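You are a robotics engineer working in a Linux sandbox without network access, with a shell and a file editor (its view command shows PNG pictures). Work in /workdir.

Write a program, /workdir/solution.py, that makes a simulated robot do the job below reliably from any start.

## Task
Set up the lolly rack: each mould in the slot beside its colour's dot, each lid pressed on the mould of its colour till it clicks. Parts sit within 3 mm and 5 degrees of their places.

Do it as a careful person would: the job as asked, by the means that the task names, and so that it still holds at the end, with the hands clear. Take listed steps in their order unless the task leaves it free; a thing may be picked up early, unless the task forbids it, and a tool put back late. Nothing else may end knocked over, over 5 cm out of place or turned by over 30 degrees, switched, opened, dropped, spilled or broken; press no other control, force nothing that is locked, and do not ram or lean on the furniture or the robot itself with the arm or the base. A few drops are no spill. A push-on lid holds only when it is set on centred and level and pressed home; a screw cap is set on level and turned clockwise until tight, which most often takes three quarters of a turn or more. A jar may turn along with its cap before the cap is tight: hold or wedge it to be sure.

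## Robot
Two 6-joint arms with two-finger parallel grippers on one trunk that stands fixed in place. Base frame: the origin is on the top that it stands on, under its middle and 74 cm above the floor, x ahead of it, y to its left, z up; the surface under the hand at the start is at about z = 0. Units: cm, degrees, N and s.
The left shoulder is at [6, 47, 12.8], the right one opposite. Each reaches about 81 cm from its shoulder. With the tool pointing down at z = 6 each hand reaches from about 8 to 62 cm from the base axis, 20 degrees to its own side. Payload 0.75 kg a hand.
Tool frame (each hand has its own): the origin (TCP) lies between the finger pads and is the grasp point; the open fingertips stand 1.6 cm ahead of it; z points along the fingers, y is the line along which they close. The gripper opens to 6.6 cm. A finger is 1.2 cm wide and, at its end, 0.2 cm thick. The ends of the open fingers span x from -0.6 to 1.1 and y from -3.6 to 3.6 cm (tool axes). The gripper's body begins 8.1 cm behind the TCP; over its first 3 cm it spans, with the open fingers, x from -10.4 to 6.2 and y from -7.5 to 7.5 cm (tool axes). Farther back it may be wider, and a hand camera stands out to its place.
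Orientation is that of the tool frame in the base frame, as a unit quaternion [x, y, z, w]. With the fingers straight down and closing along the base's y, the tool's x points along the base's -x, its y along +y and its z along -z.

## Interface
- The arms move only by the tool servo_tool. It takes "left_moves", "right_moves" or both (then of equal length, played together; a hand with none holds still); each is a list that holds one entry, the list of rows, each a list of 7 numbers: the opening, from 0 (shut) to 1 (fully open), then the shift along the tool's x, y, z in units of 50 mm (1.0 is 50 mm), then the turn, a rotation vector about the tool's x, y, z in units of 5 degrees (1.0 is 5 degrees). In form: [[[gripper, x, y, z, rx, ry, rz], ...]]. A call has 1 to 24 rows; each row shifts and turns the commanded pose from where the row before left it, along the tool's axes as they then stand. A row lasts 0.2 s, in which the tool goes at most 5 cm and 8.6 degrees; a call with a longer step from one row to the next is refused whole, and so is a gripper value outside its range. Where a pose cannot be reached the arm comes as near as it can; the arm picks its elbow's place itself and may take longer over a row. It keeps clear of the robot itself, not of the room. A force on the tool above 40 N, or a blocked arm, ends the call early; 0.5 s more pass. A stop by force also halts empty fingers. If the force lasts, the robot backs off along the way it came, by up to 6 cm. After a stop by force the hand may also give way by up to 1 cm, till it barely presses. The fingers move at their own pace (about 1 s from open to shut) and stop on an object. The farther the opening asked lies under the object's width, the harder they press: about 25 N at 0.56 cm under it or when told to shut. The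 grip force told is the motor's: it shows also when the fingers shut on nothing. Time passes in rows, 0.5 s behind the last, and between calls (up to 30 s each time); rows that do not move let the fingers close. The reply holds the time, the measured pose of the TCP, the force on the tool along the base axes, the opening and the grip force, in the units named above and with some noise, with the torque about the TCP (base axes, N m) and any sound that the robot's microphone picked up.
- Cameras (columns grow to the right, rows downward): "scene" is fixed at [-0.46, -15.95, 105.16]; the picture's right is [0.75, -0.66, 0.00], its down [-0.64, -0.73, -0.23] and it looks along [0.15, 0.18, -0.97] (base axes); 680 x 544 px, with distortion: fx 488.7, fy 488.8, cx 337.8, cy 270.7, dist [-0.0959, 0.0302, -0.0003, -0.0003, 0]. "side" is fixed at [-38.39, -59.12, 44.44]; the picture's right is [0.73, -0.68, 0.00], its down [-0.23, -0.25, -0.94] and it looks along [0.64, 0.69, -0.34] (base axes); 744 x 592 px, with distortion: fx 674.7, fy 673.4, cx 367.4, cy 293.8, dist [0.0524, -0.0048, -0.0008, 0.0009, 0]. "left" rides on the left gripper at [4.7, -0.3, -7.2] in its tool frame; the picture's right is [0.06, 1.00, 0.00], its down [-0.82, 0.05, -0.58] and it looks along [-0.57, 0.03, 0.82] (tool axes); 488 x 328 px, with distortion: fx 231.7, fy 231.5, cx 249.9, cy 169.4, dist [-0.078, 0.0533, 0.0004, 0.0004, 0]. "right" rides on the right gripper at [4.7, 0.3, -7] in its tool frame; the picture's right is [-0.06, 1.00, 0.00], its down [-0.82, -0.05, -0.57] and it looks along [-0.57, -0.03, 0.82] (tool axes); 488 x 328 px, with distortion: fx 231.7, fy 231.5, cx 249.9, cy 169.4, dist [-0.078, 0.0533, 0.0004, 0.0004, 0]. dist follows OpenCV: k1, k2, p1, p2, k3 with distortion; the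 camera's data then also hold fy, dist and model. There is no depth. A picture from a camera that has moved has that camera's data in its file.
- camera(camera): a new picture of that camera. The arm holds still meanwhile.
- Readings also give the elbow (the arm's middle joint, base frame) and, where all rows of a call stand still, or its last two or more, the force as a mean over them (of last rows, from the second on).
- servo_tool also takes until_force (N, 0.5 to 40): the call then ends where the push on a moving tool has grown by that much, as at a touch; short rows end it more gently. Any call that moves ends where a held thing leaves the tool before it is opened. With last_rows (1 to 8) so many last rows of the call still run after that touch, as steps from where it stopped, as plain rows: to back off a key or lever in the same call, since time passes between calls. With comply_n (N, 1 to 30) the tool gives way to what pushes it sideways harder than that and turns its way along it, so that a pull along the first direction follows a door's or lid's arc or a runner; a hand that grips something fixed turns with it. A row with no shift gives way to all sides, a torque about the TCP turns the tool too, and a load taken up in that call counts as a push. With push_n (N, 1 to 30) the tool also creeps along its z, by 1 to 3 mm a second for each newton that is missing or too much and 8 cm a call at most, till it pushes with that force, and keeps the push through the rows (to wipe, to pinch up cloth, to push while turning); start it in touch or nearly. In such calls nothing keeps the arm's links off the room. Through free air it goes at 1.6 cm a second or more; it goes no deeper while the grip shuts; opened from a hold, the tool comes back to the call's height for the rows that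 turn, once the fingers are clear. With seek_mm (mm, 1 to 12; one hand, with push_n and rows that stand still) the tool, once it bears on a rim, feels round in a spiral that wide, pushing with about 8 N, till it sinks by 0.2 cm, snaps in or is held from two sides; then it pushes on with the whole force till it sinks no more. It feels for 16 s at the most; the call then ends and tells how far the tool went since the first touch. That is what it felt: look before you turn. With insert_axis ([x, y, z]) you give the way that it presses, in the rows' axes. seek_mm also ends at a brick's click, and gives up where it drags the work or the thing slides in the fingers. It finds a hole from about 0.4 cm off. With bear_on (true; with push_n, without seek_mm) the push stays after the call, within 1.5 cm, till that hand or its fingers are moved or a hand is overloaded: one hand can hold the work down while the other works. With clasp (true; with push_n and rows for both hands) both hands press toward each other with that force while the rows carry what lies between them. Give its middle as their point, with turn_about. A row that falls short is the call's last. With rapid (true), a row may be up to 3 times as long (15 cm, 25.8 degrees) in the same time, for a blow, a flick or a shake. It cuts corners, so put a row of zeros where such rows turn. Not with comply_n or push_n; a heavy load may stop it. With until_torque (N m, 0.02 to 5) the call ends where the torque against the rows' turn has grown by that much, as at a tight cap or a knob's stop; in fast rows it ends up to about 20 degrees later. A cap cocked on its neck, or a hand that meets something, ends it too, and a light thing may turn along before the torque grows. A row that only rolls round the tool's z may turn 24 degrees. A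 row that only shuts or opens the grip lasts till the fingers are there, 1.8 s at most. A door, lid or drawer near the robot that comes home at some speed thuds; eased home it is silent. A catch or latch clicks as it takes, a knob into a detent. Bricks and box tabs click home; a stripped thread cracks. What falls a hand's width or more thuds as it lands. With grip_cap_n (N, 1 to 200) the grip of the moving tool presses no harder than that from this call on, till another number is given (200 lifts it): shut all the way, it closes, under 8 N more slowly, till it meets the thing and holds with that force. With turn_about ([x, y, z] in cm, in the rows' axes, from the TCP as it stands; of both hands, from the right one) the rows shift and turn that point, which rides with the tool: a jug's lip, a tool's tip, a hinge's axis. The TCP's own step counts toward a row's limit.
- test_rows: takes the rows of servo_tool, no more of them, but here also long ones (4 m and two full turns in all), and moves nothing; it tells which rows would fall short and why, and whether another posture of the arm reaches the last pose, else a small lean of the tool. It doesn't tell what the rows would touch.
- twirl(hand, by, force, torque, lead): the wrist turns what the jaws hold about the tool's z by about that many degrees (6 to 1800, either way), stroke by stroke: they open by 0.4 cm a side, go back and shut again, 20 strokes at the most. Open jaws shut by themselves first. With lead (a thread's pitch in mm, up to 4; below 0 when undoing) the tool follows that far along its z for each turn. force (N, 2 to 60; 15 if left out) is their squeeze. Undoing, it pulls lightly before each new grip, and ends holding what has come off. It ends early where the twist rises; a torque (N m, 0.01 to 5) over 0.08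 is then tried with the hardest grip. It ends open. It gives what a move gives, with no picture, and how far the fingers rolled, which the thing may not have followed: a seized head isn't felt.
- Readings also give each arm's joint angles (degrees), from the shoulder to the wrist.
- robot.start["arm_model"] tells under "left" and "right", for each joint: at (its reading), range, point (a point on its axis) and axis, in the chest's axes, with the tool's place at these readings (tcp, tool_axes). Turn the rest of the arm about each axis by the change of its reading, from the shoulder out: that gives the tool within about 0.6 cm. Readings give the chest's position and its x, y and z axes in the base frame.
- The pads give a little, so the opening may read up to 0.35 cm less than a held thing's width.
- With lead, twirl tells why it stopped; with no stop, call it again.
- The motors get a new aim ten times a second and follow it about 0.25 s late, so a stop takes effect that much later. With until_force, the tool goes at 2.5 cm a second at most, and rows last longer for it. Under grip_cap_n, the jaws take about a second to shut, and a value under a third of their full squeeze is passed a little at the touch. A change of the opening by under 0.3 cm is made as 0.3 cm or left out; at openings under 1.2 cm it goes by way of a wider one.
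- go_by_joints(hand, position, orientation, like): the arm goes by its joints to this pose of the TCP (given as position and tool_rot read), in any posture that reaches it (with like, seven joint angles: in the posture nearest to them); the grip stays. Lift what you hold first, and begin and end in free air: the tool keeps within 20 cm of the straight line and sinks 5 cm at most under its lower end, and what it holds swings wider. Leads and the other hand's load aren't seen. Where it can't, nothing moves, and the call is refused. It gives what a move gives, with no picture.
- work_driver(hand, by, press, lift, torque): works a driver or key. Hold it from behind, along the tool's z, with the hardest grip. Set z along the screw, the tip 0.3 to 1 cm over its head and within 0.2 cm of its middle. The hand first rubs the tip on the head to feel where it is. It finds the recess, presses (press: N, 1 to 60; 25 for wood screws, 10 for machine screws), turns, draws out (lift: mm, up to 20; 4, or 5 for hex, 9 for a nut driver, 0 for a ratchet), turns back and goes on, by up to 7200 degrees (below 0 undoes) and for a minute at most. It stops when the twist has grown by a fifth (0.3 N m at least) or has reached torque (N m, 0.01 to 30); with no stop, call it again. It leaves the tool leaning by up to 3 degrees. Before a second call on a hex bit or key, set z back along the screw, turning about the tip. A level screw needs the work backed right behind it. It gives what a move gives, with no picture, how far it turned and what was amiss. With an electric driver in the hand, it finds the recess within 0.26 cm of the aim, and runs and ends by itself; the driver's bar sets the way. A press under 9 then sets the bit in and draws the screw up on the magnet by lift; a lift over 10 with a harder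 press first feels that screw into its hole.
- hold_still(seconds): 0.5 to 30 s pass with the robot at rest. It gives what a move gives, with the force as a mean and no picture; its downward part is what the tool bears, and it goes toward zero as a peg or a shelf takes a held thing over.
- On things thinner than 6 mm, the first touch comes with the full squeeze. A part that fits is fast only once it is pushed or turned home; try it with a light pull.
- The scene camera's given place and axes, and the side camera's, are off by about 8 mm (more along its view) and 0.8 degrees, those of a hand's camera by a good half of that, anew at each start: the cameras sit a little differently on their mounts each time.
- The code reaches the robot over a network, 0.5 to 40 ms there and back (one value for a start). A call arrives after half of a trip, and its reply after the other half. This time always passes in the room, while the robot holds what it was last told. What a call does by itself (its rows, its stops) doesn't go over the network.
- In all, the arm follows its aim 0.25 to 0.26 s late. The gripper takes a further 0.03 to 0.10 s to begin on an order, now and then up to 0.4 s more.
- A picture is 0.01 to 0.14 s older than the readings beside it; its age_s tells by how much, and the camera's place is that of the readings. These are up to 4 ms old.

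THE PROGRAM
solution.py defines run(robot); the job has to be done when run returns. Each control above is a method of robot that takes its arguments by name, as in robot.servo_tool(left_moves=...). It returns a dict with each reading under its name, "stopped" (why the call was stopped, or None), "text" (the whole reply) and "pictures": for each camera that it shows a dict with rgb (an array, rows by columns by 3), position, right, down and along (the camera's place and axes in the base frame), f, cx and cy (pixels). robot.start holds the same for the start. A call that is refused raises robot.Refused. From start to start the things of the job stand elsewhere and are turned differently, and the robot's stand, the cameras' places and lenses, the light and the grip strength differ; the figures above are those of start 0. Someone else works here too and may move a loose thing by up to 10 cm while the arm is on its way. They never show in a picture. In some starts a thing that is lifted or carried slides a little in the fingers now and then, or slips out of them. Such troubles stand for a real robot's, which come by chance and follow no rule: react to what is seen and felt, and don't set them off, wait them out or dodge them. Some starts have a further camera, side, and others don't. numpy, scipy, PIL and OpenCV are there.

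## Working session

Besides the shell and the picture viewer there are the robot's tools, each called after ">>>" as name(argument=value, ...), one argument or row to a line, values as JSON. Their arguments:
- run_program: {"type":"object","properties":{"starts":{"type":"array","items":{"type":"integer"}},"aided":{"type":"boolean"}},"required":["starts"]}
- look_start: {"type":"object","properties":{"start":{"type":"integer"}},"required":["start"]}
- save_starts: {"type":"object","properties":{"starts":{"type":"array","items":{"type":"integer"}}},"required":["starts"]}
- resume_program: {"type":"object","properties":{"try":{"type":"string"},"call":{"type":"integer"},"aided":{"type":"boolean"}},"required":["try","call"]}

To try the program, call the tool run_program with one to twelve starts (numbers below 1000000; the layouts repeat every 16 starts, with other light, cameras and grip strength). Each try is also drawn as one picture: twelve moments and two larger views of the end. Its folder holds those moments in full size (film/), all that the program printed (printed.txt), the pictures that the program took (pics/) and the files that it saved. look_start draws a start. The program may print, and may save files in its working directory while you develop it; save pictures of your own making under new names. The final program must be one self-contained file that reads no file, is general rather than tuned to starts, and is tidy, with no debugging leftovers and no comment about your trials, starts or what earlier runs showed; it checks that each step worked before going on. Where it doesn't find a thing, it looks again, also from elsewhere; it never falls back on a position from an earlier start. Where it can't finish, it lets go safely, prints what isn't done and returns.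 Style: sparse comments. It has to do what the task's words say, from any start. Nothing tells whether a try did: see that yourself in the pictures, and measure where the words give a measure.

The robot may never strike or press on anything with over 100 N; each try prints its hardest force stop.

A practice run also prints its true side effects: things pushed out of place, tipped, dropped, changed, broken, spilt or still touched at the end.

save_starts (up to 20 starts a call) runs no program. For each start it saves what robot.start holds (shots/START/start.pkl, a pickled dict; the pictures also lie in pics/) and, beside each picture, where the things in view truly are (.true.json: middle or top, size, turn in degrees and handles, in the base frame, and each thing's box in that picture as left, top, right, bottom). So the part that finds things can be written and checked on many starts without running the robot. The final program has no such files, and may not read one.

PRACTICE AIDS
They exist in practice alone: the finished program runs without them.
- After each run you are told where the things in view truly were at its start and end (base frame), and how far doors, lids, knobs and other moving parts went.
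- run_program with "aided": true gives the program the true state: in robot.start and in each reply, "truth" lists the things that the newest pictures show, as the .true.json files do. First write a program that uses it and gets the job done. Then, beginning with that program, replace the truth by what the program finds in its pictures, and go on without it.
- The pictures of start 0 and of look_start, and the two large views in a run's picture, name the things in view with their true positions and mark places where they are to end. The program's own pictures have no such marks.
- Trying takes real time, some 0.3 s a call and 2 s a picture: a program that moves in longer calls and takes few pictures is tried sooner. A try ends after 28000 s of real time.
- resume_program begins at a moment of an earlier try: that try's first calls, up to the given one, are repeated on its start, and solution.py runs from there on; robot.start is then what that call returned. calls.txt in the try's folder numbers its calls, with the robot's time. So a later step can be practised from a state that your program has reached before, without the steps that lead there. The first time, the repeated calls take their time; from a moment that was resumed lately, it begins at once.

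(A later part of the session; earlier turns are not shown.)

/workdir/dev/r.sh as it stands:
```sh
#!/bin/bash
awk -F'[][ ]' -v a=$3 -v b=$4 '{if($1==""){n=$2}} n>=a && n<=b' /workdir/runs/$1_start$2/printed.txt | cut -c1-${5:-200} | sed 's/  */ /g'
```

```bash
cd /workdir; cat src/job.py src/find.py
```

```text
from find import *

MOST_SETBACKS = 10
AIMS = ((0, 0, 0), (0, 0, 0), (0, 0.15, 0), (0, -0.15, 0), (0.18, 0, 0), (-0.18, 0, 0))  # after so many misses


class Job:
    def __init__(self, robot):
        self.world = World(robot)
        self.planner, self.finder = Planner(self.world), Finder(self.world)
        self.arms = list(self.world.arms.values())

    def go(self, arm, T, margin=3.0):
        goal = arm.kin.joints(arm.within_reach(T, 0 * X))
        if np.abs(goal - arm.q).max() < 2:
            return
        if arm.part and self.planner.sunk(arm.part) > 0:
            raise Trouble("what the %s hand holds is not clear" % arm.hand)
        for share in (1, 1, 0.6, 0.3):
            if path := self.planner.route(arm, goal, share * margin):
                return arm.follow(path)
        raise Trouble("the %s arm has no free way" % arm.hand)

    def park(self, *arms):
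        for arm in arms:
            x, y, _ = arm.kin.shoulder
            self.go(arm, pointing((x + 19, y + math.copysign(5, y), 32), 0), 5)

    def other(self, arm):
        return self.world.arms[OTHER[arm.hand]]

    def calibrate(self, arm):
        """Looks at the rack from unlike postures."""
        world, random = self.world, self.planner.random
        self.park(self.other(arm))
        axes = np.array([pointing(0 * X, *angles)[:3, :3] for angles in random.uniform((-150, -25, -35), (150, 40, 35), (500, 3))])
        visited, seen = [], 0
        for _ in range(10):
            poses, strain = self.planner.sights(arm, world.rack.T[:3, 3], random.uniform(23, 30), axes, 6 if seen else 9, 14)
            if not len(poses):
                continue
            postures = arm.kin.joints(poses)
            novelty = np.min([norm((postures - q) * (1, 1, 1, 1, 1, 0.5)) for q in visited], 0) if visited else 0
            best = np.argmax(novelty / 40 - strain - between(poses[:, :3, 2], -Z) / (60 if seen else 15))
            visited.append(postures[best])
            self.go(arm, poses[best], 6)
            view = self.finder.look(arm.hand)
            if self.finder.see_rack(view) or (len(visited) - seen > 1 and self.finder.find_rack(view)):
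                seen += 1
                world.dots = world.dots or self.finder.read_dots(view, world.rack.T)
            if seen == 6:
                break
        if seen < 3:
            raise Trouble("the %s hand's camera does not find the rack" % arm.hand)
        arm.calibrated = True

    def scan(self, found, start):
        """Looks over the table with the hands' cameras, outward from a place, till found says yes to a view."""
        spots = sorted(itertools.product((10, 28, 46), (-48, -29, -10, 10, 29, 48), (3,)), key=lambda spot: norm(spot - start))
        axes = np.array([pointing(0 * X, yaw, tilt)[:3, :3] for yaw in range(-150, 151, 30) for tilt in (0, 15, 30, 45)])
        for spot in map(np.array, spots):
            arm = self.world.arms["left" if spot[1] > 0 else "right"]
            self.park(self.other(arm))
            poses, strain = self.planner.sights(arm, spot, 33, axes, 6, 14)
            if len(poses) and not arm.part:
                self.go(arm, poses[np.argmin(strain + between(poses[:, :3, 2], -Z) / 15)], 5)
                if found(self.finder.look(arm.hand)):
                    return True
        return False

    def inspect(self, arm, part, like):
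        """Finds a loose part and its neighbours with the hand's camera."""
        arm.set_jaws(WIDEST)
        quality = 0
        for distance, yaw in ((21, 0), (27, 50), (21, -50)):
            T = self.planner.vantage(arm, part, distance, pose(turn(Z, yaw)) @ like, 3.5)
            if T is None:
                continue
            self.go(arm, T)
            view, before = self.finder.look(arm.hand), part.middle
            quality = self.finder.locate(view, part)
            self.finder.refresh_around(view, part)
            if quality > 0.75 and norm(part.middle - before) < 4:
                break
        if quality < SEEN:
            part.unseen += 1
            raise Trouble("it is not where it was")

    def take(self, arm, part, grasp, roll=0, higher=0.0):
        """Closes in on a part under the camera's eye and shuts the fingers on it."""
        giver, T, within = part.arm, part.T, 2.0
        relative = shifted(flat(0, 0, roll) @ grasp.T, higher * T[2, :3])
        opening = min(WIDEST, grasp.opening + 1.2 * bool(giver))
        arm.set_jaws(opening)
        self.go(arm, backed(T @ relative, 7), 2.0)
        for distance, tolerance in ((7, 0.7), (2.6, 0.3 if giver else 0.18), (0, 0.3)):
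            for attempt in range(4):
                if distance < 7 or attempt:
                    arm.straight(backed(T @ relative, distance))
                    arm.settle(backed(T @ relative, distance), 0.13, along=arm.T[:3, 2])
                view = self.finder.look(arm.hand)
                prior = spread(0.4, (2, 4, 2), giver.T[:3, :3]) if giver else spread(within / 2, (0.3, 0.3, 4))
                quality, seen = self.finder.follow(view, part, prior, within, [T])
                if quality < 0.45:
                    raise Trouble("it was lost from sight")
                part.T = T = line(T, seen, 2)[0] if attempt else seen
                within = 0.7
                far, turned = gap(arm.T, backed(T @ relative, distance))
                if far < tolerance * (1 + attempt / 2) and turned < 2.5 + attempt + 2 * bool(giver):
                    break
            else:
                raise Trouble("the hand does not line up with it")
            if distance == 7 and not giver:
                self.finder.refresh_around(view, part)
                way = np.array([backed(T @ relative, d) for d in (0, 1.5, 3.5)])
                if clearance(placed(way, gripper(opening)), self.world.boxes([part])[1:]).min() < part.margin - 0.3:
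                    raise Trouble("something is in the fingers' way")
        grip = inv(arm.T) @ T
        if not -0.5 < arm.set_jaws(0) - grasp.width < 0.3:
            arm.set_jaws(opening)
            raise Trouble("the fingers did not close on it as they should")
        arm.hold(part, grip)

    def check_grip(self, arm, view=None):
        if self.finder.see_held(view or self.finder.look(arm.hand), arm) < 0.4:
            raise Trouble("it cannot be made out in the fingers")

    def pick(self, part, arm, grasp, manner):
        self.park(self.other(arm))
        self.inspect(arm, part, part.T @ flat(0, 0, manner[0]) @ grasp.T)
        steps = self.planner.plan(part, arm)
        if not steps:
            raise Trouble("the %s hand cannot get at it" % arm.hand)
        _, _, grasp, manner = steps[0]
        lift = self.planner.lift_needed(part)
        part.failed.append((arm, grasp))
        self.take(arm, part, grasp, *manner)
        self.raise_hand(arm, lift)
        self.check_grip(arm)
        part.failed.pop()

    def raise_hand(self, arm, least, wanted=11.0):
        """Lifts the hand by the least height, and on till all that it carries is at the wanted one, if it can."""
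        lowest = bottom(placed(arm.T, self.world.hand_boxes(arm)))
        ends = shifted(arm.T, np.outer(np.linspace(max(least, wanted - lowest), least, 4), Z))
        arm.straight(next(iter(ends[arm.kin.strain(ends) < 4]), ends[-1]), 1.3)

    def release(self, arm):
        arm.set_jaws(arm.grasp.opening)
        self.world.things()
        arm.let_go()

    def hand_over(self, part, taker, grasp, place):
        giver = part.arm
        self.park(taker)
        self.go(giver, place @ inv(giver.grip))
        self.check_grip(giver)
        self.take(taker, part, grasp)
        self.release(giver)
        giver.straight(backed(giver.T, 7), 1.5)
        self.check_grip(taker)
        self.park(giver)

    def leave(self, arm, T):
        """Brings the held part down to the table with the tool at T, lets go and draws back."""
        arm.straight(shifted(T, 0.8 * Z))
        arm.settle(shifted(T, 0.8 * Z), 0.15)
        arm.straight(shifted(T, -0.15 * Z), 0.3)
        self.release(arm)
        arm.straight(backed(arm.T, 3.5))
        self.raise_hand(arm, 2)

    def set_down(self, part, taker, grasp, place):
        arm = part.arm
        self.park(self.other(arm))
        self.go(arm, shifted(place, 6 * Z) @ inv(arm.grip))
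        self.check_grip(arm)
        self.leave(arm, place @ inv(arm.grip))

    def put_aside(self, arm):
        try:
            for T in self.planner.spare_places(arm)[:1]:
                self.go(arm, shifted(T, 8 * Z))
                self.leave(arm, T)
        except Trouble as trouble:
            print("While putting a part aside: %s." % trouble)
            self.recover()

    def line_up(self, arm, seat, height, end, slack):
        """Holds the part that high over its seat, as seen by the hand's camera, with its end within the slack.
        Gives the pose that the part would have straight below."""
        for attempt in range(6):
            view = self.finder.look(arm.hand)
            seen = self.finder.see_rack(view, 12 if height > 3 else 30)
            if not seen and height > 3 and (self.world.rack.unseen or (not attempt and self.finder.rack_moved())):
                raise Trouble("the rack is not where it was")
            self.check_grip(arm, view)
            wanted, now = shifted(seat(), height * Z), arm.T @ arm.grip
            miss = apply(now, end) - apply(wanted, end)
            allowed = slack * (1 + 0.3 * attempt)
            if norm(miss[:, :2]).max() < allowed and abs(miss[:, 2].mean()) < 0.15 + 2 * allowed and gap(now, wanted)[1] < 1.5 + 8 * allowed:
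                return shifted(now, (seat()[2, 3] - now[2, 3]) * Z)
            T, tip = wanted @ inv(arm.grip), apply(arm.grip, end.mean(0))
            if gap(now, wanted)[1] > 10 or norm(miss[:, :2]).max() > 1.5:
                if height < 3:
                    break
                arm.straight(shifted(T, Z), point=tip)
            if norm(apply(arm.T, tip) - apply(T, tip)) > 0.6:
                arm.straight(T, point=tip)
            arm.settle(T, slack / 2, tip)
        raise Trouble("it does not line up with its seat")

    def lower(self, arm, seat, *heights):
        """Goes down in steps; tells whether the hand kept up with all of them."""
        for height in heights:
            T = shifted(seat, height * Z) @ inv(arm.grip)
            arm.straight(T, 0.5, arm.grip[:3, 3])
            if arm.T[2, 3] - T[2, 3] > (0.5 if arm.force[2] > 3.5 else 0.95):
                return False
        return True

    def hang_mould(self, arm, seat):
        entry = MOULD_HEIGHT - COLLAR
        below = self.line_up(arm, seat, entry + 0.55, ring(2, 1, -MOULD_HEIGHT), 0.1)
        last = max(0.15, self.world.rack.T[2, 3] + 0.15 - bottom(placed(seat() @ inv(arm.grip), arm.fingers)))
        return self.lower(arm, below, entry - 0.4, entry - 1.1) and self.lower(arm, seat(), 4.5, 2 + last / 2, last)

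    def push_lid(self, arm, below):
        """Pushes the lid down ever harder till it clicks, unless it stands on the rim."""
        self.lower(arm, below, 0.3)
        for newtons in range(5, 60, 4):
            height = (arm.T @ arm.grip)[2, 3] - below[2, 3]
            if arm.clicked or (newtons > 14 and height > 0.5) or (newtons > 20 and norm(arm.force * (0.7, 0.7, 1)) > 33):
                break
            arm.lean(shifted(below, min(height, 0.4) * Z) @ inv(arm.grip), arm.grip[:3, 3], newtons)
        arm.lean(arm.T, arm.grip[:3, 3], 0)

    def set_lid(self, arm, seat):
        arm.heard = ""
        try:
            below = self.line_up(arm, seat, STICK_END + 1, ring(0.5, 0.15, -STICK_END), 0.35)
            if self.lower(arm, below, 5.4, 4.5) and self.lower(arm, seat(), PLUG + 0.9):
                self.push_lid(arm, self.line_up(arm, seat, PLUG + 0.6, ring(2, 1, -PLUG), 0.14))
        except Trouble:
            if not arm.clicked:
                raise
        arm.part.clicked = arm.clicked
        return arm.clicked

    def fit(self, part, arm, grasp, flipped):
        world = self.world

        def seat():
            return world.seat(part.colour) @ pose(p=AIMS[part.misses % len(AIMS)]) @ (HALF_TURN if flipped else np.eye(4))

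        self.park(self.other(arm))
        tallest = max([0] + [p.shape.vertices[:, 2].max() + COLLAR * (p.shape is part.shape is MOULD) for p in world.parts if p.home])
        while True:
            over = [shifted(seat(), (HOVER[part.shape] + 0.5 + share * tallest) * Z) @ inv(arm.grip) for share in (1, 0.5, 0)]
            self.go(arm, next((T for T in over if arm.kin.strain(T) < 2.5), over[-1]), 2.0)
            if (self.hang_mould if part.shape is MOULD else self.set_lid)(arm, seat):
                break
            part.misses += 1
            world.calibration.let_rack_drift(0.3)
            if part.misses % 3 == 0:
                raise Trouble("it does not go home")
            self.raise_hand(arm, self.planner.lift_needed(part))
            self.park(arm)
            self.check_grip(arm)
        self.release(arm)
        part.home = True
        world.calibration.let_rack_drift(0.15)
        self.raise_hand(arm, 5.5)
        view = self.finder.look(arm.hand)
        if self.finder.see_rack(view) and self.finder.follow(view, part, spread(0.12, 0.5), 0)[0] < 0.3:
            part.home = False
            raise Trouble("it does not sit in its place")

    def draw_back(self, arm):
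        if clearance(placed(arm.T, self.world.hand_boxes(arm)), self.world.boxes([arm.part], [self.other(arm)])) > 3:
            return
        if arm.part:
            self.raise_hand(arm, self.planner.lift_needed(arm.part))
        else:
            arm.straight(backed(arm.T, 5))

    def recover(self):
        """After a setback: sees what the hands still hold and draws them back. What will not come free is let go."""
        self.world.calibration.let_rack_drift(0.3)
        for arm in sorted(self.arms, key=lambda arm: arm.part is not None and arm.part.arm is arm):
            for again in (False, True):
                try:
                    if arm.part and (again or arm.part.arm is not arm or arm.width < max(0.03, arm.grasp.width - 0.6)):
                        self.release(arm)
                    self.draw_back(arm)
                except Trouble as trouble:
                    print("While drawing back: %s." % trouble)
                if not arm.part or self.planner.sunk(arm.part) <= 0:
                    break
            arm.sync()

    def prepare(self):
        world = self.world
        self.park(*sorted(self.arms, key=lambda arm: arm.part is not None))
        for arm in self.arms:
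            arm.sync()
            if arm.part:
                self.finder.see_held(self.finder.look(arm.hand), arm)
        self.finder.survey()
        if (world.rack.T is None or world.rack.unseen) and not self.scan(self.finder.find_rack, 28 * X):
            raise Trouble("the rack is nowhere to be seen")
        if not all(arm.calibrated for arm in self.arms):
            for arm in self.arms:
< truncated lines 314-446 >
...np.delete(self.world.boxes(things, self.world.arms.values()), np.s_[1:1 + len(TRUNK)], 0)

    def search_fixture(self, view, thing):
        """Searches the table for the rack, the holder or the leaflet."""
        if thing.shape is LEAFLET:
            T, score = sweep(view, view.white, PROBES[LEAFLET], 0.5, (52, 0), (20, 40), 1.0, range(-36, 37, 3))
        elif thing.shape is RACK:
            T, score = sweep(view, view.white, PROBES[RACK], 0.35, (27, 0), (22, 36), 0.5, range(0, 180, 4))
        else:
            T, score = sweep(view, view.tint("wood"), PROBES[HOLDER], 1.0, *WORK_AREA, 0.8, range(0, 180, 6))
        T = shifted(T, -thing.shape.vertices[:, 2].min() * Z)
        self.screen(view, thing, *(p for p in self.world.parts if p.home))
        fit = Fit([view], thing.shape, thing.colour, T, spread((1, 1, 0.05), (0.1, 0.1, 4)), reaches(view, T, 1.0))
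        return fit.T if score > 0.17 and fit.share > 0.3 else None

    def see_fixture(self, view, thing, within):
        """Corrects the place of the holder or the leaflet; tells whether it is about where it was."""
        self.screen(view, thing)
        fit = Fit([view], thing.shape, thing.colour, thing.T, spread((within, within, 0.1), (0.3, 0.3, 2 * within)),
                  reaches(view, pose(p=thing.middle), 2 * within))
        if fit.share > 0.45 and fit.matched > 15 and (view.name == "scene" or gap(fit.T, thing.T)[0] < 1.6 * within):
            thing.T = fit.T
        return thing.T is fit.T

    def see_rack(self, view, least=12):
        """Fits the rack where it is expected and calibrates by it; tells whether that worked."""
        world, calibration = self.world, self.world.calibration
        T, _, doubt = calibration.expect(view)
        kept, world.rack.T, doubt = world.rack.T, T, doubt + spread(0.2, 0.4)
        self.screen(view, world.rack)
        within = math.sqrt(doubt.diagonal()[:3].max())
        world.rack.T = slid(view, RACK, None, T, 3 * within + 0.5)
        self.screen(view, world.rack)
        fit = Fit([view], RACK, None, world.rack.T, doubt, reaches(view, T, 0.4 + 0.3 * within), T)
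        if fit.share < 0.55 or fit.matched < (least if within < 0.7 else 30) or not calibration.see_rack(view, fit):
            world.rack.T = kept
            world.rack.unseen += fit.looked > 30
            return False
        seen, view.T = inv(view.T) @ fit.T, calibration.camera(view)
        world.rack.T, world.rack.unseen = view.T @ seen, 0
        return True

    def find_rack(self, view):
        """Looks for the rack where it was, and failing that everywhere."""
        world = self.world
        if world.rack.T is not None and self.see_rack(view):
            return True
        T = self.search_fixture(view, world.rack)
        if T is None:
            return False
        if world.rack.T is not None and gap(T, world.rack.T)[1] > 90:
            T = T @ HALF_TURN
        world.rack.T, world.dots = T, self.read_dots(view, T) or world.dots
        world.calibration.set_rack(T, 3.0)
        return self.see_rack(view)

    def rack_moved(self):
        rack = self.world.rack
        before, found, rack.unseen = rack.T, self.find_rack(self.look("scene")), 0
        return found and RACK.apart(before, rack.T) > 1.5

    def read_dots(self, view, T):
        """Which colour lies in which quadrant of the rack at T, if the picture leaves no doubt."""
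        pts = [apply(T, ring(0.3, 0.3, 0) + (sx * DOT[0], sy * DOT[1], 0)) for sx, sy in QUADRANTS]
        seen = np.array([[sample(view.tint(c), view.project(p), 0).mean() for p in pts] for c in COLOURS])
        scores = sorted((seen[range(4), order].sum(), order) for order in itertools.permutations(range(4)))
        if scores[-1][0] - scores[-2][0] > 0.6:
            return {c: QUADRANTS[k] for c, k in zip(COLOURS, scores[-1][1])}
        return None

    def blobs(self, view, part):
        """Labels the patches of the part's colour, less its dot, a twin of known place and its sheen on the fingers."""
        world, twin = self.world, self.world.twin(part)
        mask = view.tint(part.colour) > 0.5
        if world.dots and world.rack.T is not None:
            sx, sy = world.dots[part.colour]
            mask &= ~view.mask([apply(world.rack.T, ring(1.2, 1.2, 0, 1.2) + (sx * DOT[0], sy * DOT[1], 0))])
        if twin.T is not None:
            mask &= ~view.mask(twin.shape.at(twin.T), 2)
        if view.name in HANDS:
            arm = world.arms[view.name]
            mask &= ~view.mask([corners(B) for B in placed(arm.T, arm.fingers[:2 * len(FINGER)])], 2)
        joined = cv2.dilate(cv2.morphologyEx(mask.astype(np.uint8), cv2.MORPH_OPEN, np.ones((2, 2))), np.ones((5, 5)))
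        return cv2.connectedComponents(joined)[1] * mask

    def quality(self, view, part, fit, labels):
        """From 0 to 1, how well the fitted part explains the picture."""
        shape = part.looks
        pts = apply(fit.T, shape.points)
        shown = view.shows(pts)
        telling = shown & ((shape.points[:, 2] > -COLLAR) | (not view.glare))
        if telling.mean() < 0.12 or fit.matched < 6:
            return 0.0
        covered = sample(view.tint(part.colour, True), view.project(pts[telling])).mean()
        own = view.mask(shape.at(fit.T), 2)
        patches = np.isin(labels, np.setdiff1d(labels[view.mask(shape.at(fit.T))], 0))
        explained = ((patches & own).sum() + 10) / (patches.sum() + 10)
        return float(covered * explained ** 2 * fit.share ** 0.5 * (0.7 + 0.3 * shown.mean()))

    def plausible(self, shape, T, support):
        """Whether a part could rest there."""
        for fixture in (self.world.rack, self.world.holder, self.world.leaflet):
            if fixture.T is None:
                if fixture.shape is support:
                    return False
            elif fixture.shape is support:
                if (np.abs(apply(inv(fixture.T), T[:3, 3]))[:2] > fixture.shape.boxes[0, 3, :2] + (support is HOLDER) * 2.5 - 1).any():
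                    return False
            elif clearance(placed(T, shape.boxes), fixture.boxes) < -1.5:
                return False
        return (np.abs(T[:2, 3] - WORK_AREA[0]) < np.add(WORK_AREA[1], 10)).all()

    def guesses(self, view, shape, patch):
        """Resting poses whose silhouettes best overlap a patch, the best first."""
        centre = np.argwhere(patch).mean(0)[::-1]
        zoom = min(1.0, 4.5 / view.scale(view.on_plane(centre, 4)))
        side, slack = 90, 12
        target = cv2.warpAffine(cv2.blur(patch.astype(np.float32), (round(1 / zoom),) * 2),
                                np.c_[zoom * np.eye(2), side / 2 + slack - zoom * centre], (side + 2 * slack,) * 2)
        found = []
        for rest, support, likelihood in RESTS[shape]:
            height, options = apply(rest, shape.middle)[2], []
            for yaw in range(0, 180 if abs(rest[2, 2]) > 0.9 else 360, 15):
                T = flat(0, 0, yaw) @ rest
                T = shifted(T, view.on_plane(centre, height) - apply(T, shape.middle))
                model = fill(np.zeros((side, side), np.float32), [(view.project(p) - centre) * zoom + side / 2 for p in shape.at(T)])
                _, overlap, _, at = cv2.minMaxLoc(cv2.matchTemplate(target, model, cv2.TM_CCORR))
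                T = shifted(T, view.on_plane(centre + np.subtract(at, slack) / zoom, height) - view.on_plane(centre, height))
                options.append((likelihood * overlap / (model.sum() + target.sum() - overlap + 1e-6), yaw, T, support, likelihood))
            options.sort(key=lambda option: -option[0])
            unlike = [o for o in options if abs((o[1] - options[0][1] + 180) % 360 - 180) > 40]
            found += [o for o in (options[0], unlike[0]) if self.plausible(shape, o[2], o[3])]
        return [o[2:] for o in sorted(found, key=lambda option: -option[0]) if o[0] > 0.2]

    def candidates(self, view, part, near=None):
        """For each patch of its colour, the best fit of the part and its quality."""
        self.screen(view, part)
        labels, leaflet, found = self.blobs(view, part), self.world.leaflet, []
        page = view.mask([] if leaflet.T is None else [apply(leaflet.T, PAGE)])
        for label in np.argsort(-np.bincount(labels.ravel()))[:40]:
            patch = labels == label
            if not label or not patch.any():
                continue
            place = view.on_plane(np.argwhere(patch).mean(0)[::-1], 4)
            if not 1.5 < patch.sum() / view.scale(place) ** 2 < 130 or page[patch].mean() > (0.85 if near is None else 0.98) \
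                    or (near is not None and norm(place - near) > 18):
                continue
            options = []
            for T, support, likelihood in self.guesses(view, part.shape, patch)[:4]:
                fit = Fit([view], part.shape, part.colour, T, spread((1, 1, 0.25), (3, 3, 12)), reaches(view, T, 0.8))
                if self.plausible(part.shape, fit.T, support):
                    options.append((likelihood * self.quality(view, part, fit, labels), label, fit.T))
            found += sorted(options, key=lambda option: -option[0])[:1]
        return sorted(found, key=lambda option: -option[0])

    def follow(self, view, part, prior, within, starts=None):
        """The quality and the pose of the best fit of a part that has moved by so many cm at most."""
        self.screen(view, part)
        labels, shape, options = self.blobs(view, part), part.looks, []
        for T in starts or [part.T]:
            T = slid(view, shape, part.colour, T, within) if within else T
            fit = Fit([view], shape, part.colour, T, prior, reaches(view, T, 0.25 if part.arm else 0.5), part.T)
            options.append((self.quality(view, part, fit, labels), fit.T))
        return max(options, key=lambda option: option[0])

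    def locate(self, view, part):
        """Finds a loose part in a close picture, also if it has been moved; gives the quality."""
        options = [(quality, T) for quality, _, T in self.candidates(view, part, None if part.T is None else part.middle)]
        if part.T is not None:
            options.append(self.follow(view, part, spread((1, 1, 0.25), (3, 3, 8)), 2.5))
        quality, T = max(options, key=lambda option: option[0], default=(0, None))
        if quality > 0.3:
            kept, part.T = part.T, T
            freer = self.follow(view, part, spread((1, 1, 0.6), 12), 0)
            quality, T = freer if freer[0] > quality + 0.06 else (quality, T)
            part.T = T if quality > SEEN else kept
        return quality

    def refresh_around(self, view, part):
        """Corrects the places of the part's neighbours."""
        world = self.world
        for thing in world.things():
            if thing is part or thing.arm or thing.home or clearance(thing.boxes, part.boxes, 12) >= 12:
                continue
            if thing in (world.holder, world.leaflet):
                self.see_fixture(view, thing, 0.5)
            elif thing is world.rack:
                self.see_rack(view)
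            else:
                quality, T = self.follow(view, thing, spread((0.7, 0.7, 0.2), (0.3, 0.3, 5)), 1.5)
                thing.T = T if quality > SEEN else thing.T

    def see_held(self, view, arm):
        """Measures how the part sits in the fingers, where it can only slide and pivot between the pads."""
        part, tool, pad = arm.part, arm.T, PAD * X + 0.5 * Z
        white = min([12] + [clearance(part.boxes, t.boxes, 12) for t in self.world.things() if t.shape in (RACK, LEAFLET)])
        view.glare = white < 12
        closing = arm.grip[:3, 0 if arm.grasp.across else 1]
        square = pose(rot(np.cross(closing, Y) * np.sign(closing[1])), pad) @ shifted(arm.grip, -pad)
        square[1, 3], play, last = 0, 4 if part.shape is LID and not arm.grasp.head else 1.2, arm.grip
        axes = tool[:3, :3], tool[:3, :3] @ (square[:3, 3] - pad)
        arm.grip = square
        firm = arm.grasp.head and white < (12 if part.shape is LID else 5)  # the far end, which shows a pivot, mirrors white things
        quality, T = self.follow(view, part, spread((0.3, 0.15, 0.3), (play, 0.1 if firm else 4, play), *axes), 0, [tool @ last])
        if quality < (0.62 if firm else 0.76):
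            starts = [tool @ pose(turn(Y, angle), pad + slide * Z) @ shifted(square, -pad)
                      for angle in (0, -6, 6, -13, 13, -25, 25, -42, 42, -65, 65, -90, 90) for slide in (0, 0.7)]
            loose = self.follow(view, part, spread((1.0, 0.15, 1.0), (play, 40, play), *axes), 1.0, starts)
            quality, T = loose if loose[0] > quality + (0.15 if loose[0] < 0.66 else 0.1 if firm else 0.03) else (quality, T)
        arm.hold(part, inv(tool) @ T if quality > 0.4 else last)
        return quality

    def covers(self, view, part):
        """How much of what should be seen of a part has its colour; 1 if too little of it can be seen to tell."""
        self.screen(view, part)
        pts = apply(part.T, part.shape.points)
        pts = pts[view.shows(pts) & (pts[:, 2] > RACK_TOP)]
        return sample(view.tint(part.colour, True), view.project(pts)).mean() if len(pts) > 5 else 1.0

    def survey(self):
        """Brings all places up to date from the scene camera."""
        world, view = self.world, self.look("scene")
        if self.find_rack(view):
            for part in world.parts:
                part.home = part.home and self.covers(view, part) > 0.2
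        for thing in (world.leaflet, world.holder):
            if thing.T is None or not self.see_fixture(view, thing, 0.5):
                T = self.search_fixture(view, thing)
                thing.T = thing.T if T is None else T
        for colour in COLOURS:
            self.survey_colour(view, [p for p in (world.moulds[colour], world.lids[colour]) if not p.arm and not p.home])
        for part in world.parts if world.dots else ():
            if part.T is not None and not part.arm and not part.home and (part.shape is MOULD or part.clicked):
                part.home = part.shape.apart(part.T, world.seat(part.colour)) < 1.5
        return view

    def survey_colour(self, view, parts):
        """Shares the patches of one colour out between its loose parts."""
        before = {part: part.T for part in parts}
        for part in parts:
            part.T = None
        while parts:
            options = [(quality, T, part) for part in parts for quality, _, T in self.candidates(view, part)]
            for part in parts:
                if before[part] is not None:
                    part.T = before[part]
                    quality, T = self.follow(view, part, spread((0.7, 0.7, 0.03), (0.1, 0.1, 3)), 1.5)
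                    options.append((quality + 0.15 * (quality > 0.2), T, part))
                    part.T = None
            quality, T, part = max(options, key=lambda option: option[0], default=(0, None, None))
            if quality < 0.25:
                break
            part.T = T
            parts.remove(part)
```

```bash
cd /workdir; sed -n 308,400p src/job.py; sed -n 1,62p src/find.py; cat src/world.py
```

```text
                self.finder.see_held(self.finder.look(arm.hand), arm)
        self.finder.survey()
        if (world.rack.T is None or world.rack.unseen) and not self.scan(self.finder.find_rack, 28 * X):
            raise Trouble("the rack is nowhere to be seen")
        if not all(arm.calibrated for arm in self.arms):
            for arm in self.arms:
                if not arm.calibrated:
                    self.calibrate(arm)
            self.park(*self.arms)
            self.finder.survey()
        if not world.dots:
            raise Trouble("the rack's dots cannot be told apart")

    def bring_home(self, part):
        """Tells whether there was a way to try."""
        self.prepare()
        if part.home:
            return True
        if not part.arm and (part.T is None or part.unseen > 1):
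            last = self.world.holder if part.T is None and part.shape is LID else part
            start, part.T, part.unseen = 28 * X if last.T is None else last.middle, None, 0
            if not self.scan(lambda view: self.finder.locate(view, part) > SEEN, start):
                part.setbacks += 2
                raise Trouble("it is nowhere to be seen")
        actions = {"pick": self.pick, "hand over": self.hand_over, "set down": self.set_down, "fit": self.fit}
        taker = None
        for _ in range(10):
            steps = self.planner.plan(part, taker)
            if not steps:
                return False
            kind, taker, grasp, detail = steps[0]
            actions[kind](part, taker, grasp, detail)
            if part.home:
                return True
        raise Trouble("the changes of grasp lead nowhere")

    def attempt(self, part):
        """Tries to bring a part home; a part that makes no headway in the hand is put aside."""
        try:
            if self.bring_home(part):
                print("The %s is in place." % part)
                return True
            print("There is no way to bring the %s home for now." % part)
            stuck, part.margin = True, max(-0.35, part.margin - 0.16)
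        except Trouble as trouble:
            print("Setback with the %s: %s." % (part, trouble))
            self.recover()
            stuck = part.setbacks % 3 == 2
        part.setbacks += 1
        if part.arm and (stuck or part.setbacks >= MOST_SETBACKS):
            self.put_aside(part.arm)
        return not stuck

    def run(self):
        world, waiting = self.world, []
        for arm in self.arms:
            arm.sync()
        for _ in range(100):
            todo = [p for p in world.parts if not p.home and (p.arm or p.setbacks < MOST_SETBACKS)
                    and (p.shape is MOULD or world.twin(p).home)]
            if todo:
                part = min(todo, key=lambda p: (not p.arm, p.shape is LID, waiting.count(p)))
                waiting = waiting if self.attempt(part) else waiting + [part]
                continue
            done = [p for p in world.parts if p.home]
            try:
                self.prepare()
            except Trouble as trouble:
                print("While checking the result: %s." % trouble)
                self.recover()
            if all(p.home for p in done):
                break
        left = [str(p) for p in world.parts if not p.home]
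        print("Not in place: %s." % ", ".join(left) if left else "The rack is set up.")


def run(robot):
    Job(robot).run()
from plan import *


def probes(loop, spacing, depth):
    """Pairs of points along a flat closed line, so deep inside and outside of it."""
    normal = unit(np.cross(loop[1] - loop[0], loop[2] - loop[1]))
    pairs = []
    for a, b in zip(loop, np.roll(loop, -1, 0)):
        count, inward = max(1, round(norm(b - a) / spacing)), depth * np.cross(normal, unit(b - a))
        pairs += [(p + inward, p - inward) for p in a + np.outer(np.arange(0.5, count) / count, b - a)]
    return np.array(pairs)


def sweep(view, image, pairs, cap, centre, half, step, yaws):
    """The place and heading at which the image best falls from the first to the second point of all pairs."""
    pad = math.ceil(norm(pairs[..., :2]).max() / step) + 1
    xs, ys = (c + step * np.arange(-round(h / step) - pad, round(h / step) + pad + 1) for c, h in zip(centre, half))
    heights, maps = np.round(pairs[..., 2], 1), {}
    for z in np.unique(heights):
        pts = np.stack(np.meshgrid(xs, ys, z, indexing="ij"), -1)[:, :, 0]
        uv = view.project(pts)
        maps[z] = np.where(view.within(uv) & (view.local(pts)[..., 2] > 1), sample(image, uv), np.nan)
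    rows, columns, best = len(xs) - 2 * pad, len(ys) - 2 * pad, (-math.inf, None)
    for yaw in yaws:
        score = np.zeros((rows, columns), np.float32)
        for cells, zs in zip(np.rint(pairs @ turn(Z, yaw).T / step).astype(int) + pad, heights):
            high, low = (maps[z][i:i + rows, j:j + columns] for (i, j, _), z in zip(cells, zs))
            score += cv2.patchNaNs(np.clip(high - low, -cap / 2, cap), 0)
        i, j = np.unravel_index(np.argmax(score), score.shape)
        if score[i, j] > best[0]:
            best = score[i, j], flat(xs[i + pad], ys[j + pad], yaw)
    return best[1], best[0] / (cap * len(pairs))


SLOTS = [ring(*SLOT_HALF, RACK_TOP) + (sx * SLOT[0], sy * SLOT[1], 0) for sx, sy in QUADRANTS]
SPOTS = [ring(DOT_RADIUS, DOT_RADIUS, RACK_TOP) + (sx * DOT[0], sy * DOT[1], 0) for sx, sy in QUADRANTS]
PROBES = {RACK: np.vstack([probes(ring(10.5, 6.5, RACK_TOP), 2.6, 0.5)] + [probes(loop, 2.4, 0.5)[:, ::-1] for loop in SLOTS]
                          + [probes(loop, 2, 0.55)[:, ::-1] for loop in SPOTS]),
          HOLDER: np.vstack([probes(ring(11.8, 4, z), 2.2, 0.8) for z in (0, HOLDER_TOP)]),
          LEAFLET: probes(PAGE, 4, 0.9)}
WORK_AREA = (30, 0), (28, 62)
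SEEN = 0.55


class Finder:
    """Finds the things in pictures and keeps the world up to date."""

    def __init__(self, world):
        self.world = world

    def look(self, name):
        link, calibration = self.world.link, self.world.calibration
        view = View(name, link.call("camera", camera=name)["pictures"][name])
        view.T = calibration.camera(view)
        if name in HANDS:
            link.agree(name, view.given @ inv(calibration.mounts[name]))
        return view

    def screen(self, view, *things):
        """Tells the view what may hide these things."""
        view.blockers = np.delete(self.world.boxes(things, self.world.arms.values()), np.s_[1:1 + len(TRUNK)], 0)

from arm import *


class Thing:
    def __init__(self, shape, colour=None):
        self.shape, self.colour = shape, colour
        self.T = self.arm = None
        self.home = self.clicked = False
        self.setbacks = self.unseen = self.misses = 0
        self.failed = []  # the holds with which picking it up went wrong
        self.margin = 0.12  # the room that the hand's roomy boxes have to keep at its pick and its fit

    def __str__(self):
        return "%s %s" % (self.colour, self.shape.name)

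    @property
    def middle(self):
        return apply(self.T, self.shape.middle)

    @property
    def looks(self):
        """The shape as it appears; gripped across its head, a part gives."""
        if self.arm and self.arm.grasp.across and self.arm.grasp.head:
            return self.shape.squeezed(np.clip((self.arm.width + 0.12) / self.arm.grasp.width, 0.8, 1))
        return self.shape

    @property
    def boxes(self):
        return placed(self.T, self.shape.boxes)


class World:
    """Where the arms and the things are believed to be."""

    def __init__(self, robot):
        self.link, self.calibration = Link(robot), Calibration(robot.start)
        self.arms = {h: Arm(self.link, self.calibration, h) for h in HANDS}
        self.rack, self.holder, self.leaflet = Thing(RACK), Thing(HOLDER, "wood"), Thing(LEAFLET)
        self.moulds, self.lids = ({c: Thing(shape, c) for c in COLOURS} for shape in (MOULD, LID))
        self.parts = [*self.moulds.values(), *self.lids.values()]
        self.dots = {}

    def seat(self, colour, rack=None):
        sx, sy = self.dots[colour]
        return (self.rack.T if rack is None else rack) @ pose(p=(sx * SLOT[0], sy * SLOT[1], COLLAR))

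    def twin(self, part):
        return (self.lids if part.shape is MOULD else self.moulds)[part.colour]

    def things(self):
        """All whose place is known; what is held or home moves with its hand or the rack."""
        for part in self.parts:
            if part.arm:
                part.T = part.arm.T @ part.arm.grip
            elif part.home:
                part.T = self.seat(part.colour)
        return [t for t in (self.rack, self.holder, self.leaflet, *self.parts) if t.T is not None]

    def hand_boxes(self, arm, without=()):
        """The boxes of a hand and its load, in the tool frame."""
        if arm.part and arm.part not in without:
            return np.vstack([arm.fingers, placed(arm.grip, arm.part.shape.boxes)])
        return arm.fingers

    def arm_boxes(self, arm, q, hand):
        upper, fore, tool, _ = arm.kin.frames(q)
        return np.concatenate([placed(upper, UPPER_ARM), placed(fore, FOREARM), placed(tool, hand)], -3)

    def boxes(self, without=(), arms=()):
        """What stands about, and these arms as they are now."""
        return np.vstack([TABLE, TRUNK, *(t.boxes for t in self.things() if t not in without and not t.arm),
                          *(self.arm_boxes(arm, arm.q, self.hand_boxes(arm, without)) for arm in arms)])

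    def gauge(self, arm, hand, around, most=4.0):
        """A function that tells how far the arm, with these boxes for its hand, keeps clear in given postures."""
        bases = np.vstack([a.kin.base for a in self.arms.values()])

        def free(q):
            boxes = self.arm_boxes(arm, q, hand)
            least = np.minimum(clearance(boxes, around, most), clearance(boxes[..., 2:, :, :], bases, most))
            camera = boxes[..., 2 + 2 * len(FINGER) + 2, :, :].reshape(-1, 4, 4)
            own = [separation(camera, boxes[..., k, :, :].reshape(-1, 4, 4)).reshape(least.shape) for k in (0, 1)]
            return np.minimum(least, 2 * np.minimum(*own))
        return free
```

```bash
cd /workdir; dev/r.sh 019 75 405 480 230; ls runs/019_start75 runs/019_start75/ov | head -150; cat dev/replay.py
```

```text
[405 638s] see red lid q 0.89 [ 0. -0.01 -0. 0.3 0.18 -0.53] 
[406 639s] shut 1.08
[409 642s] held red lid q 0.87 w 1.08 change [ 0.01 0.05 -0.02 0.34 -1.2 0.03] vs Hy7 [0.02 0.08 0.17 0.56 0.08 0.26] true [26.5, -15.3, 20.4] yaw 148.0 tilt 58
[410 645s] plan red lid fit
[411 648s] FAKE drop red lid at [23.39 -0.76 24.39]
[413 650s] shut 0.00
Setback with the red lid: fake drop.
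[422 663s] rack scene True share 0.99 n 139 moved [-0. 0.03 0.04 0.02 -0.03 -0.03]
[422 663s] survey rl:25,1/2 
[422 663s] plan red lid pick L Hy14 > fit
[425 670s] locate red lid q 0.01 (array([25.19, 1.07, 20.5 ]), 3) 0.0 true [22.9, 0.2, 9.0] yaw 166.0 tilt 0
[425 670s] rack left True share 0.99 n 130 moved [ 0.06 0. 0.06 0.01 0.09 -0. ]
[427 673s] locate red lid q 0.08 (array([25.19, 1.07, 20.5 ]), 3) 0.0 true [22.9, 0.2, 9.0] yaw 166.0 tilt 0
[427 673s] rack left True share 1.00 n 147 moved [-0.04 0.07 0.05 0.06 -0. 0.01]
[429 677s] locate red lid q 0.13 (array([25.19, 1.07, 20.5 ]), 3) 0.0 true [22.9, 0.2, 9.0] yaw 166.0 tilt 0
[429 677s] rack left True share 1.00 n 98 moved [0.01 0.01 0.02 0.06 0.13 0.03]
Setback with the red lid: it is not where it was.
[435 684s] rack scene True share 1.00 n 145 moved [-0.01 -0.01 0.04 0.03 -0.03 -0.01]
[435 684s] survey rl:25,1/2 
[435 684s] plan red lid pick L Hy14 > fit
[437 689s] locate red lid q 0.13 (array([25.21, 1.14, 20.5 ]), 3) 0.0 true [22.9, 0.2, 9.0] yaw 166.0 tilt 0
[437 689s] rack left True share 1.00 n 153 moved [0.01 0.04 0.02 0.06 0.07 0.02]
[439 692s] locate red lid q 0.05 (array([25.21, 1.14, 20.5 ]), 3) 0.0 true [22.9, 0.2, 9.0] yaw 166.0 tilt 0
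[439 692s] rack left True share 0.93 n 155 moved [-0.01 -0.02 0.09 -0.02 -0.08 0.02]
[441 696s] locate red lid q 0.11 (array([25.21, 1.14, 20.5 ]), 3) 0.0 true [22.9, 0.2, 9.0] yaw 166.0 tilt 0
[441 696s] rack left True share 1.00 n 84 moved [ 0.02 0.02 0.05 0.07 0.18 -0. ]
Setback with the red lid: it is not where it was.
[448 704s] rack scene True share 1.00 n 142 moved [ 0. -0.02 0.04 0.03 -0.02 -0.04]
[448 704s] survey rl:25,1/2 
[450 708s] locate red lid q 0.00 False False true [22.9, 0.2, 9.0] yaw 166.0 tilt 0
[453 716s] locate red lid q 0.00 False False true [22.9, 0.2, 9.0] yaw 166.0 tilt 0
[456 723s] locate red lid q 0.00 False False true [22.9, 0.2, 9.0] yaw 166.0 tilt 0
[459 731s] locate red lid q 0.00 False False true [22.9, 0.2, 9.0] yaw 166.0 tilt 0
[462 739s] locate red lid q 0.00 False False true [22.9, 0.2, 9.0] yaw 166.0 tilt 0
[465 746s] locate red lid q 0.00 False False true [22.9, 0.2, 9.0] yaw 166.0 tilt 0
[468 752s] locate red lid q 0.00 False False true [22.9, 0.2, 9.0] yaw 166.0 tilt 0
[471 757s] locate red lid q 0.00 False False true [22.9, 0.2, 9.0] yaw 166.0 tilt 0
[474 764s] locate red lid q 0.84 (array([ 29.23, -15.99, 2.4 ]), 117) False true [22.9, 0.2, 9.0] yaw 166.0 tilt 0
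[474 764s] scan True
[474 764s] plan red lid pick R Ty-105 > hand over L Hy0 > fit
[478 774s] locate red lid q 0.00 (array([ 29.23, -15.99, 2.4 ]), 117) 0.0 true [22.9, 0.2, 9.0] yaw 166.0 tilt 0
[478 774s] rack right True share 0.58 n 83 moved [-0.1 -0.35 0.1 0.27 -0.32 0.18]
[478 774s] holder False share 0.00 [0. 0. 0. 0. 0. 0.]
[480 776s] locate red lid q 0.00 (array([ 29.23, -15.99, 2.4 ]), 117) 0.0 true [22.9, 0.2, 9.0] yaw 166.0 tilt 0
[480 776s] rack right True share 0.68 n 66 moved [ 0.01 -0.19 0.11 -0.13 -0.21 0.25]
[480 776s] holder True share 1.00 [-0.11 -0.09 0.01 0.13 -0.01 0.29]
runs/019_start75:
calls.txt
film
film.png
ov
pics
printed.txt
solution.py
st
start.pkl

runs/019_start75/ov:
007_scene.jpg
009_left.jpg
011_left.jpg
013_left.jpg
016_left.jpg
018_left.jpg
020_left.jpg
023_right.jpg
025_right.jpg
027_right.jpg
030_right.jpg
032_right.jpg
035_right.jpg
038_scene.jpg
040_left.jpg
043_left.jpg
048_left.jpg
051_left.jpg
054_left.jpg
056_left.jpg
065_left.jpg
073_left.jpg
077_scene.jpg
080_left.jpg
083_left.jpg
085_left.jpg
088_left.jpg
091_left.jpg
102_scene.jpg
105_left.jpg
107_left.jpg
109_left.jpg
115_scene.jpg
118_scene.jpg
121_left.jpg
125_left.jpg
127_left.jpg
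129_left.jpg
132_left.jpg
135_left.jpg
137_left.jpg
142_left.jpg
150_left.jpg
154_scene.jpg
157_left.jpg
160_left.jpg
162_left.jpg
164_left.jpg
167_left.jpg
169_left.jpg
178_left.jpg
186_left.jpg
190_scene.jpg
192_right.jpg
194_right.jpg
197_right.jpg
200_right.jpg
203_right.jpg
206_right.jpg
208_right.jpg
212_right.jpg
220_right.jpg
232_right.jpg
236_scene.jpg
239_right.jpg
242_right.jpg
245_right.jpg
247_right.jpg
250_right.jpg
252_right.jpg
255_left.jpg
257_left.jpg
259_left.jpg
262_left.jpg
266_left.jpg
269_left.jpg
272_right.jpg
275_right.jpg
277_right.jpg
281_right.jpg
285_right.jpg
289_right.jpg
302_right.jpg
306_scene.jpg
309_right.jpg
312_right.jpg
314_right.jpg
316_right.jpg
319_right.jpg
321_right.jpg
324_left.jpg
328_left.jpg
335_left.jpg
339_left.jpg
343_left.jpg
347_left.jpg
355_left.jpg
365_left.jpg
370_scene.jpg
373_right.jpg
376_right.jpg
378_right.jpg
381_right.jpg
384_right.jpg
387_right.jpg
389_right.jpg
392_left.jpg
397_left.jpg
401_left.jpg
405_left.jpg
409_left.jpg
422_scene.jpg
425_left.jpg
427_left.jpg
429_left.jpg
435_scene.jpg
437_left.jpg
439_left.jpg
441_left.jpg
448_scene.jpg
474_left.jpg
478_right.jpg
480_right.jpg
482_right.jpg
488_scene.jpg
517_left.jpg
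520_right.jpg
522_right.jpg
524_right.jpg
530_scene.jpg
559_left.jpg
561_left.jpg
563_left.jpg
565_left.jpg
572_scene.jpg
601_left.jpg
604_right.jpg
606_right.jpg
from dv import *
from job import *
import glob,os
def load(run,call,s="*"):
    d=glob.glob('/workdir/runs/%03d_start%s'%(run,s))[0]
    st=pickle.load(open(d+'/start.pkl','rb')); J=Job(Fake(st)); W=J.world
    s=pickle.load(open(d+'/st/%03d.pkl'%call,'rb'))
    W.calibration.x,W.calibration.P,W.dots=s["x"],s["P"],s["dots"]; W.link.note(s["reply"])
    for t,(T,home,hand) in zip((W.rack,W.holder,W.leaflet,*W.parts),s['things']):
        t.T,t.home=T,home
        if hand: W.arms[hand].hold(t,s['grips'][hand])
    k=sorted(int(x[:-4]) for x in os.listdir(d+'/st')).index(call)
    f=sorted((x for x in glob.glob(d+'/pics/*.png') if '/000_' not in x),key=lambda x:int(x.split('/')[-1].split('_')[0]))[k]; name=f.split('_')[-1][:-4]
    data=json.load(open(f[:-4]+'.json')); data['rgb']=cv2.imread(f)[...,::-1]
    data=data.get('camera',data) if isinstance(data.get('camera'),dict) else data
    v=View(name,data); v.T=W.calibration.camera(v)
    if name in HANDS: W.link.tools[name]=v.given@inv(W.calibration.mounts[name])
    return J,W,v
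import re
def lines(run,s,pat):
    return [(int(m[1]),l.rstrip()) for l in open('/workdir/runs/%03d_start%s/printed.txt'%(run,s)) if (m:=re.match(r'\[(\d+) ',l)) and re.search(pat,l)]
```

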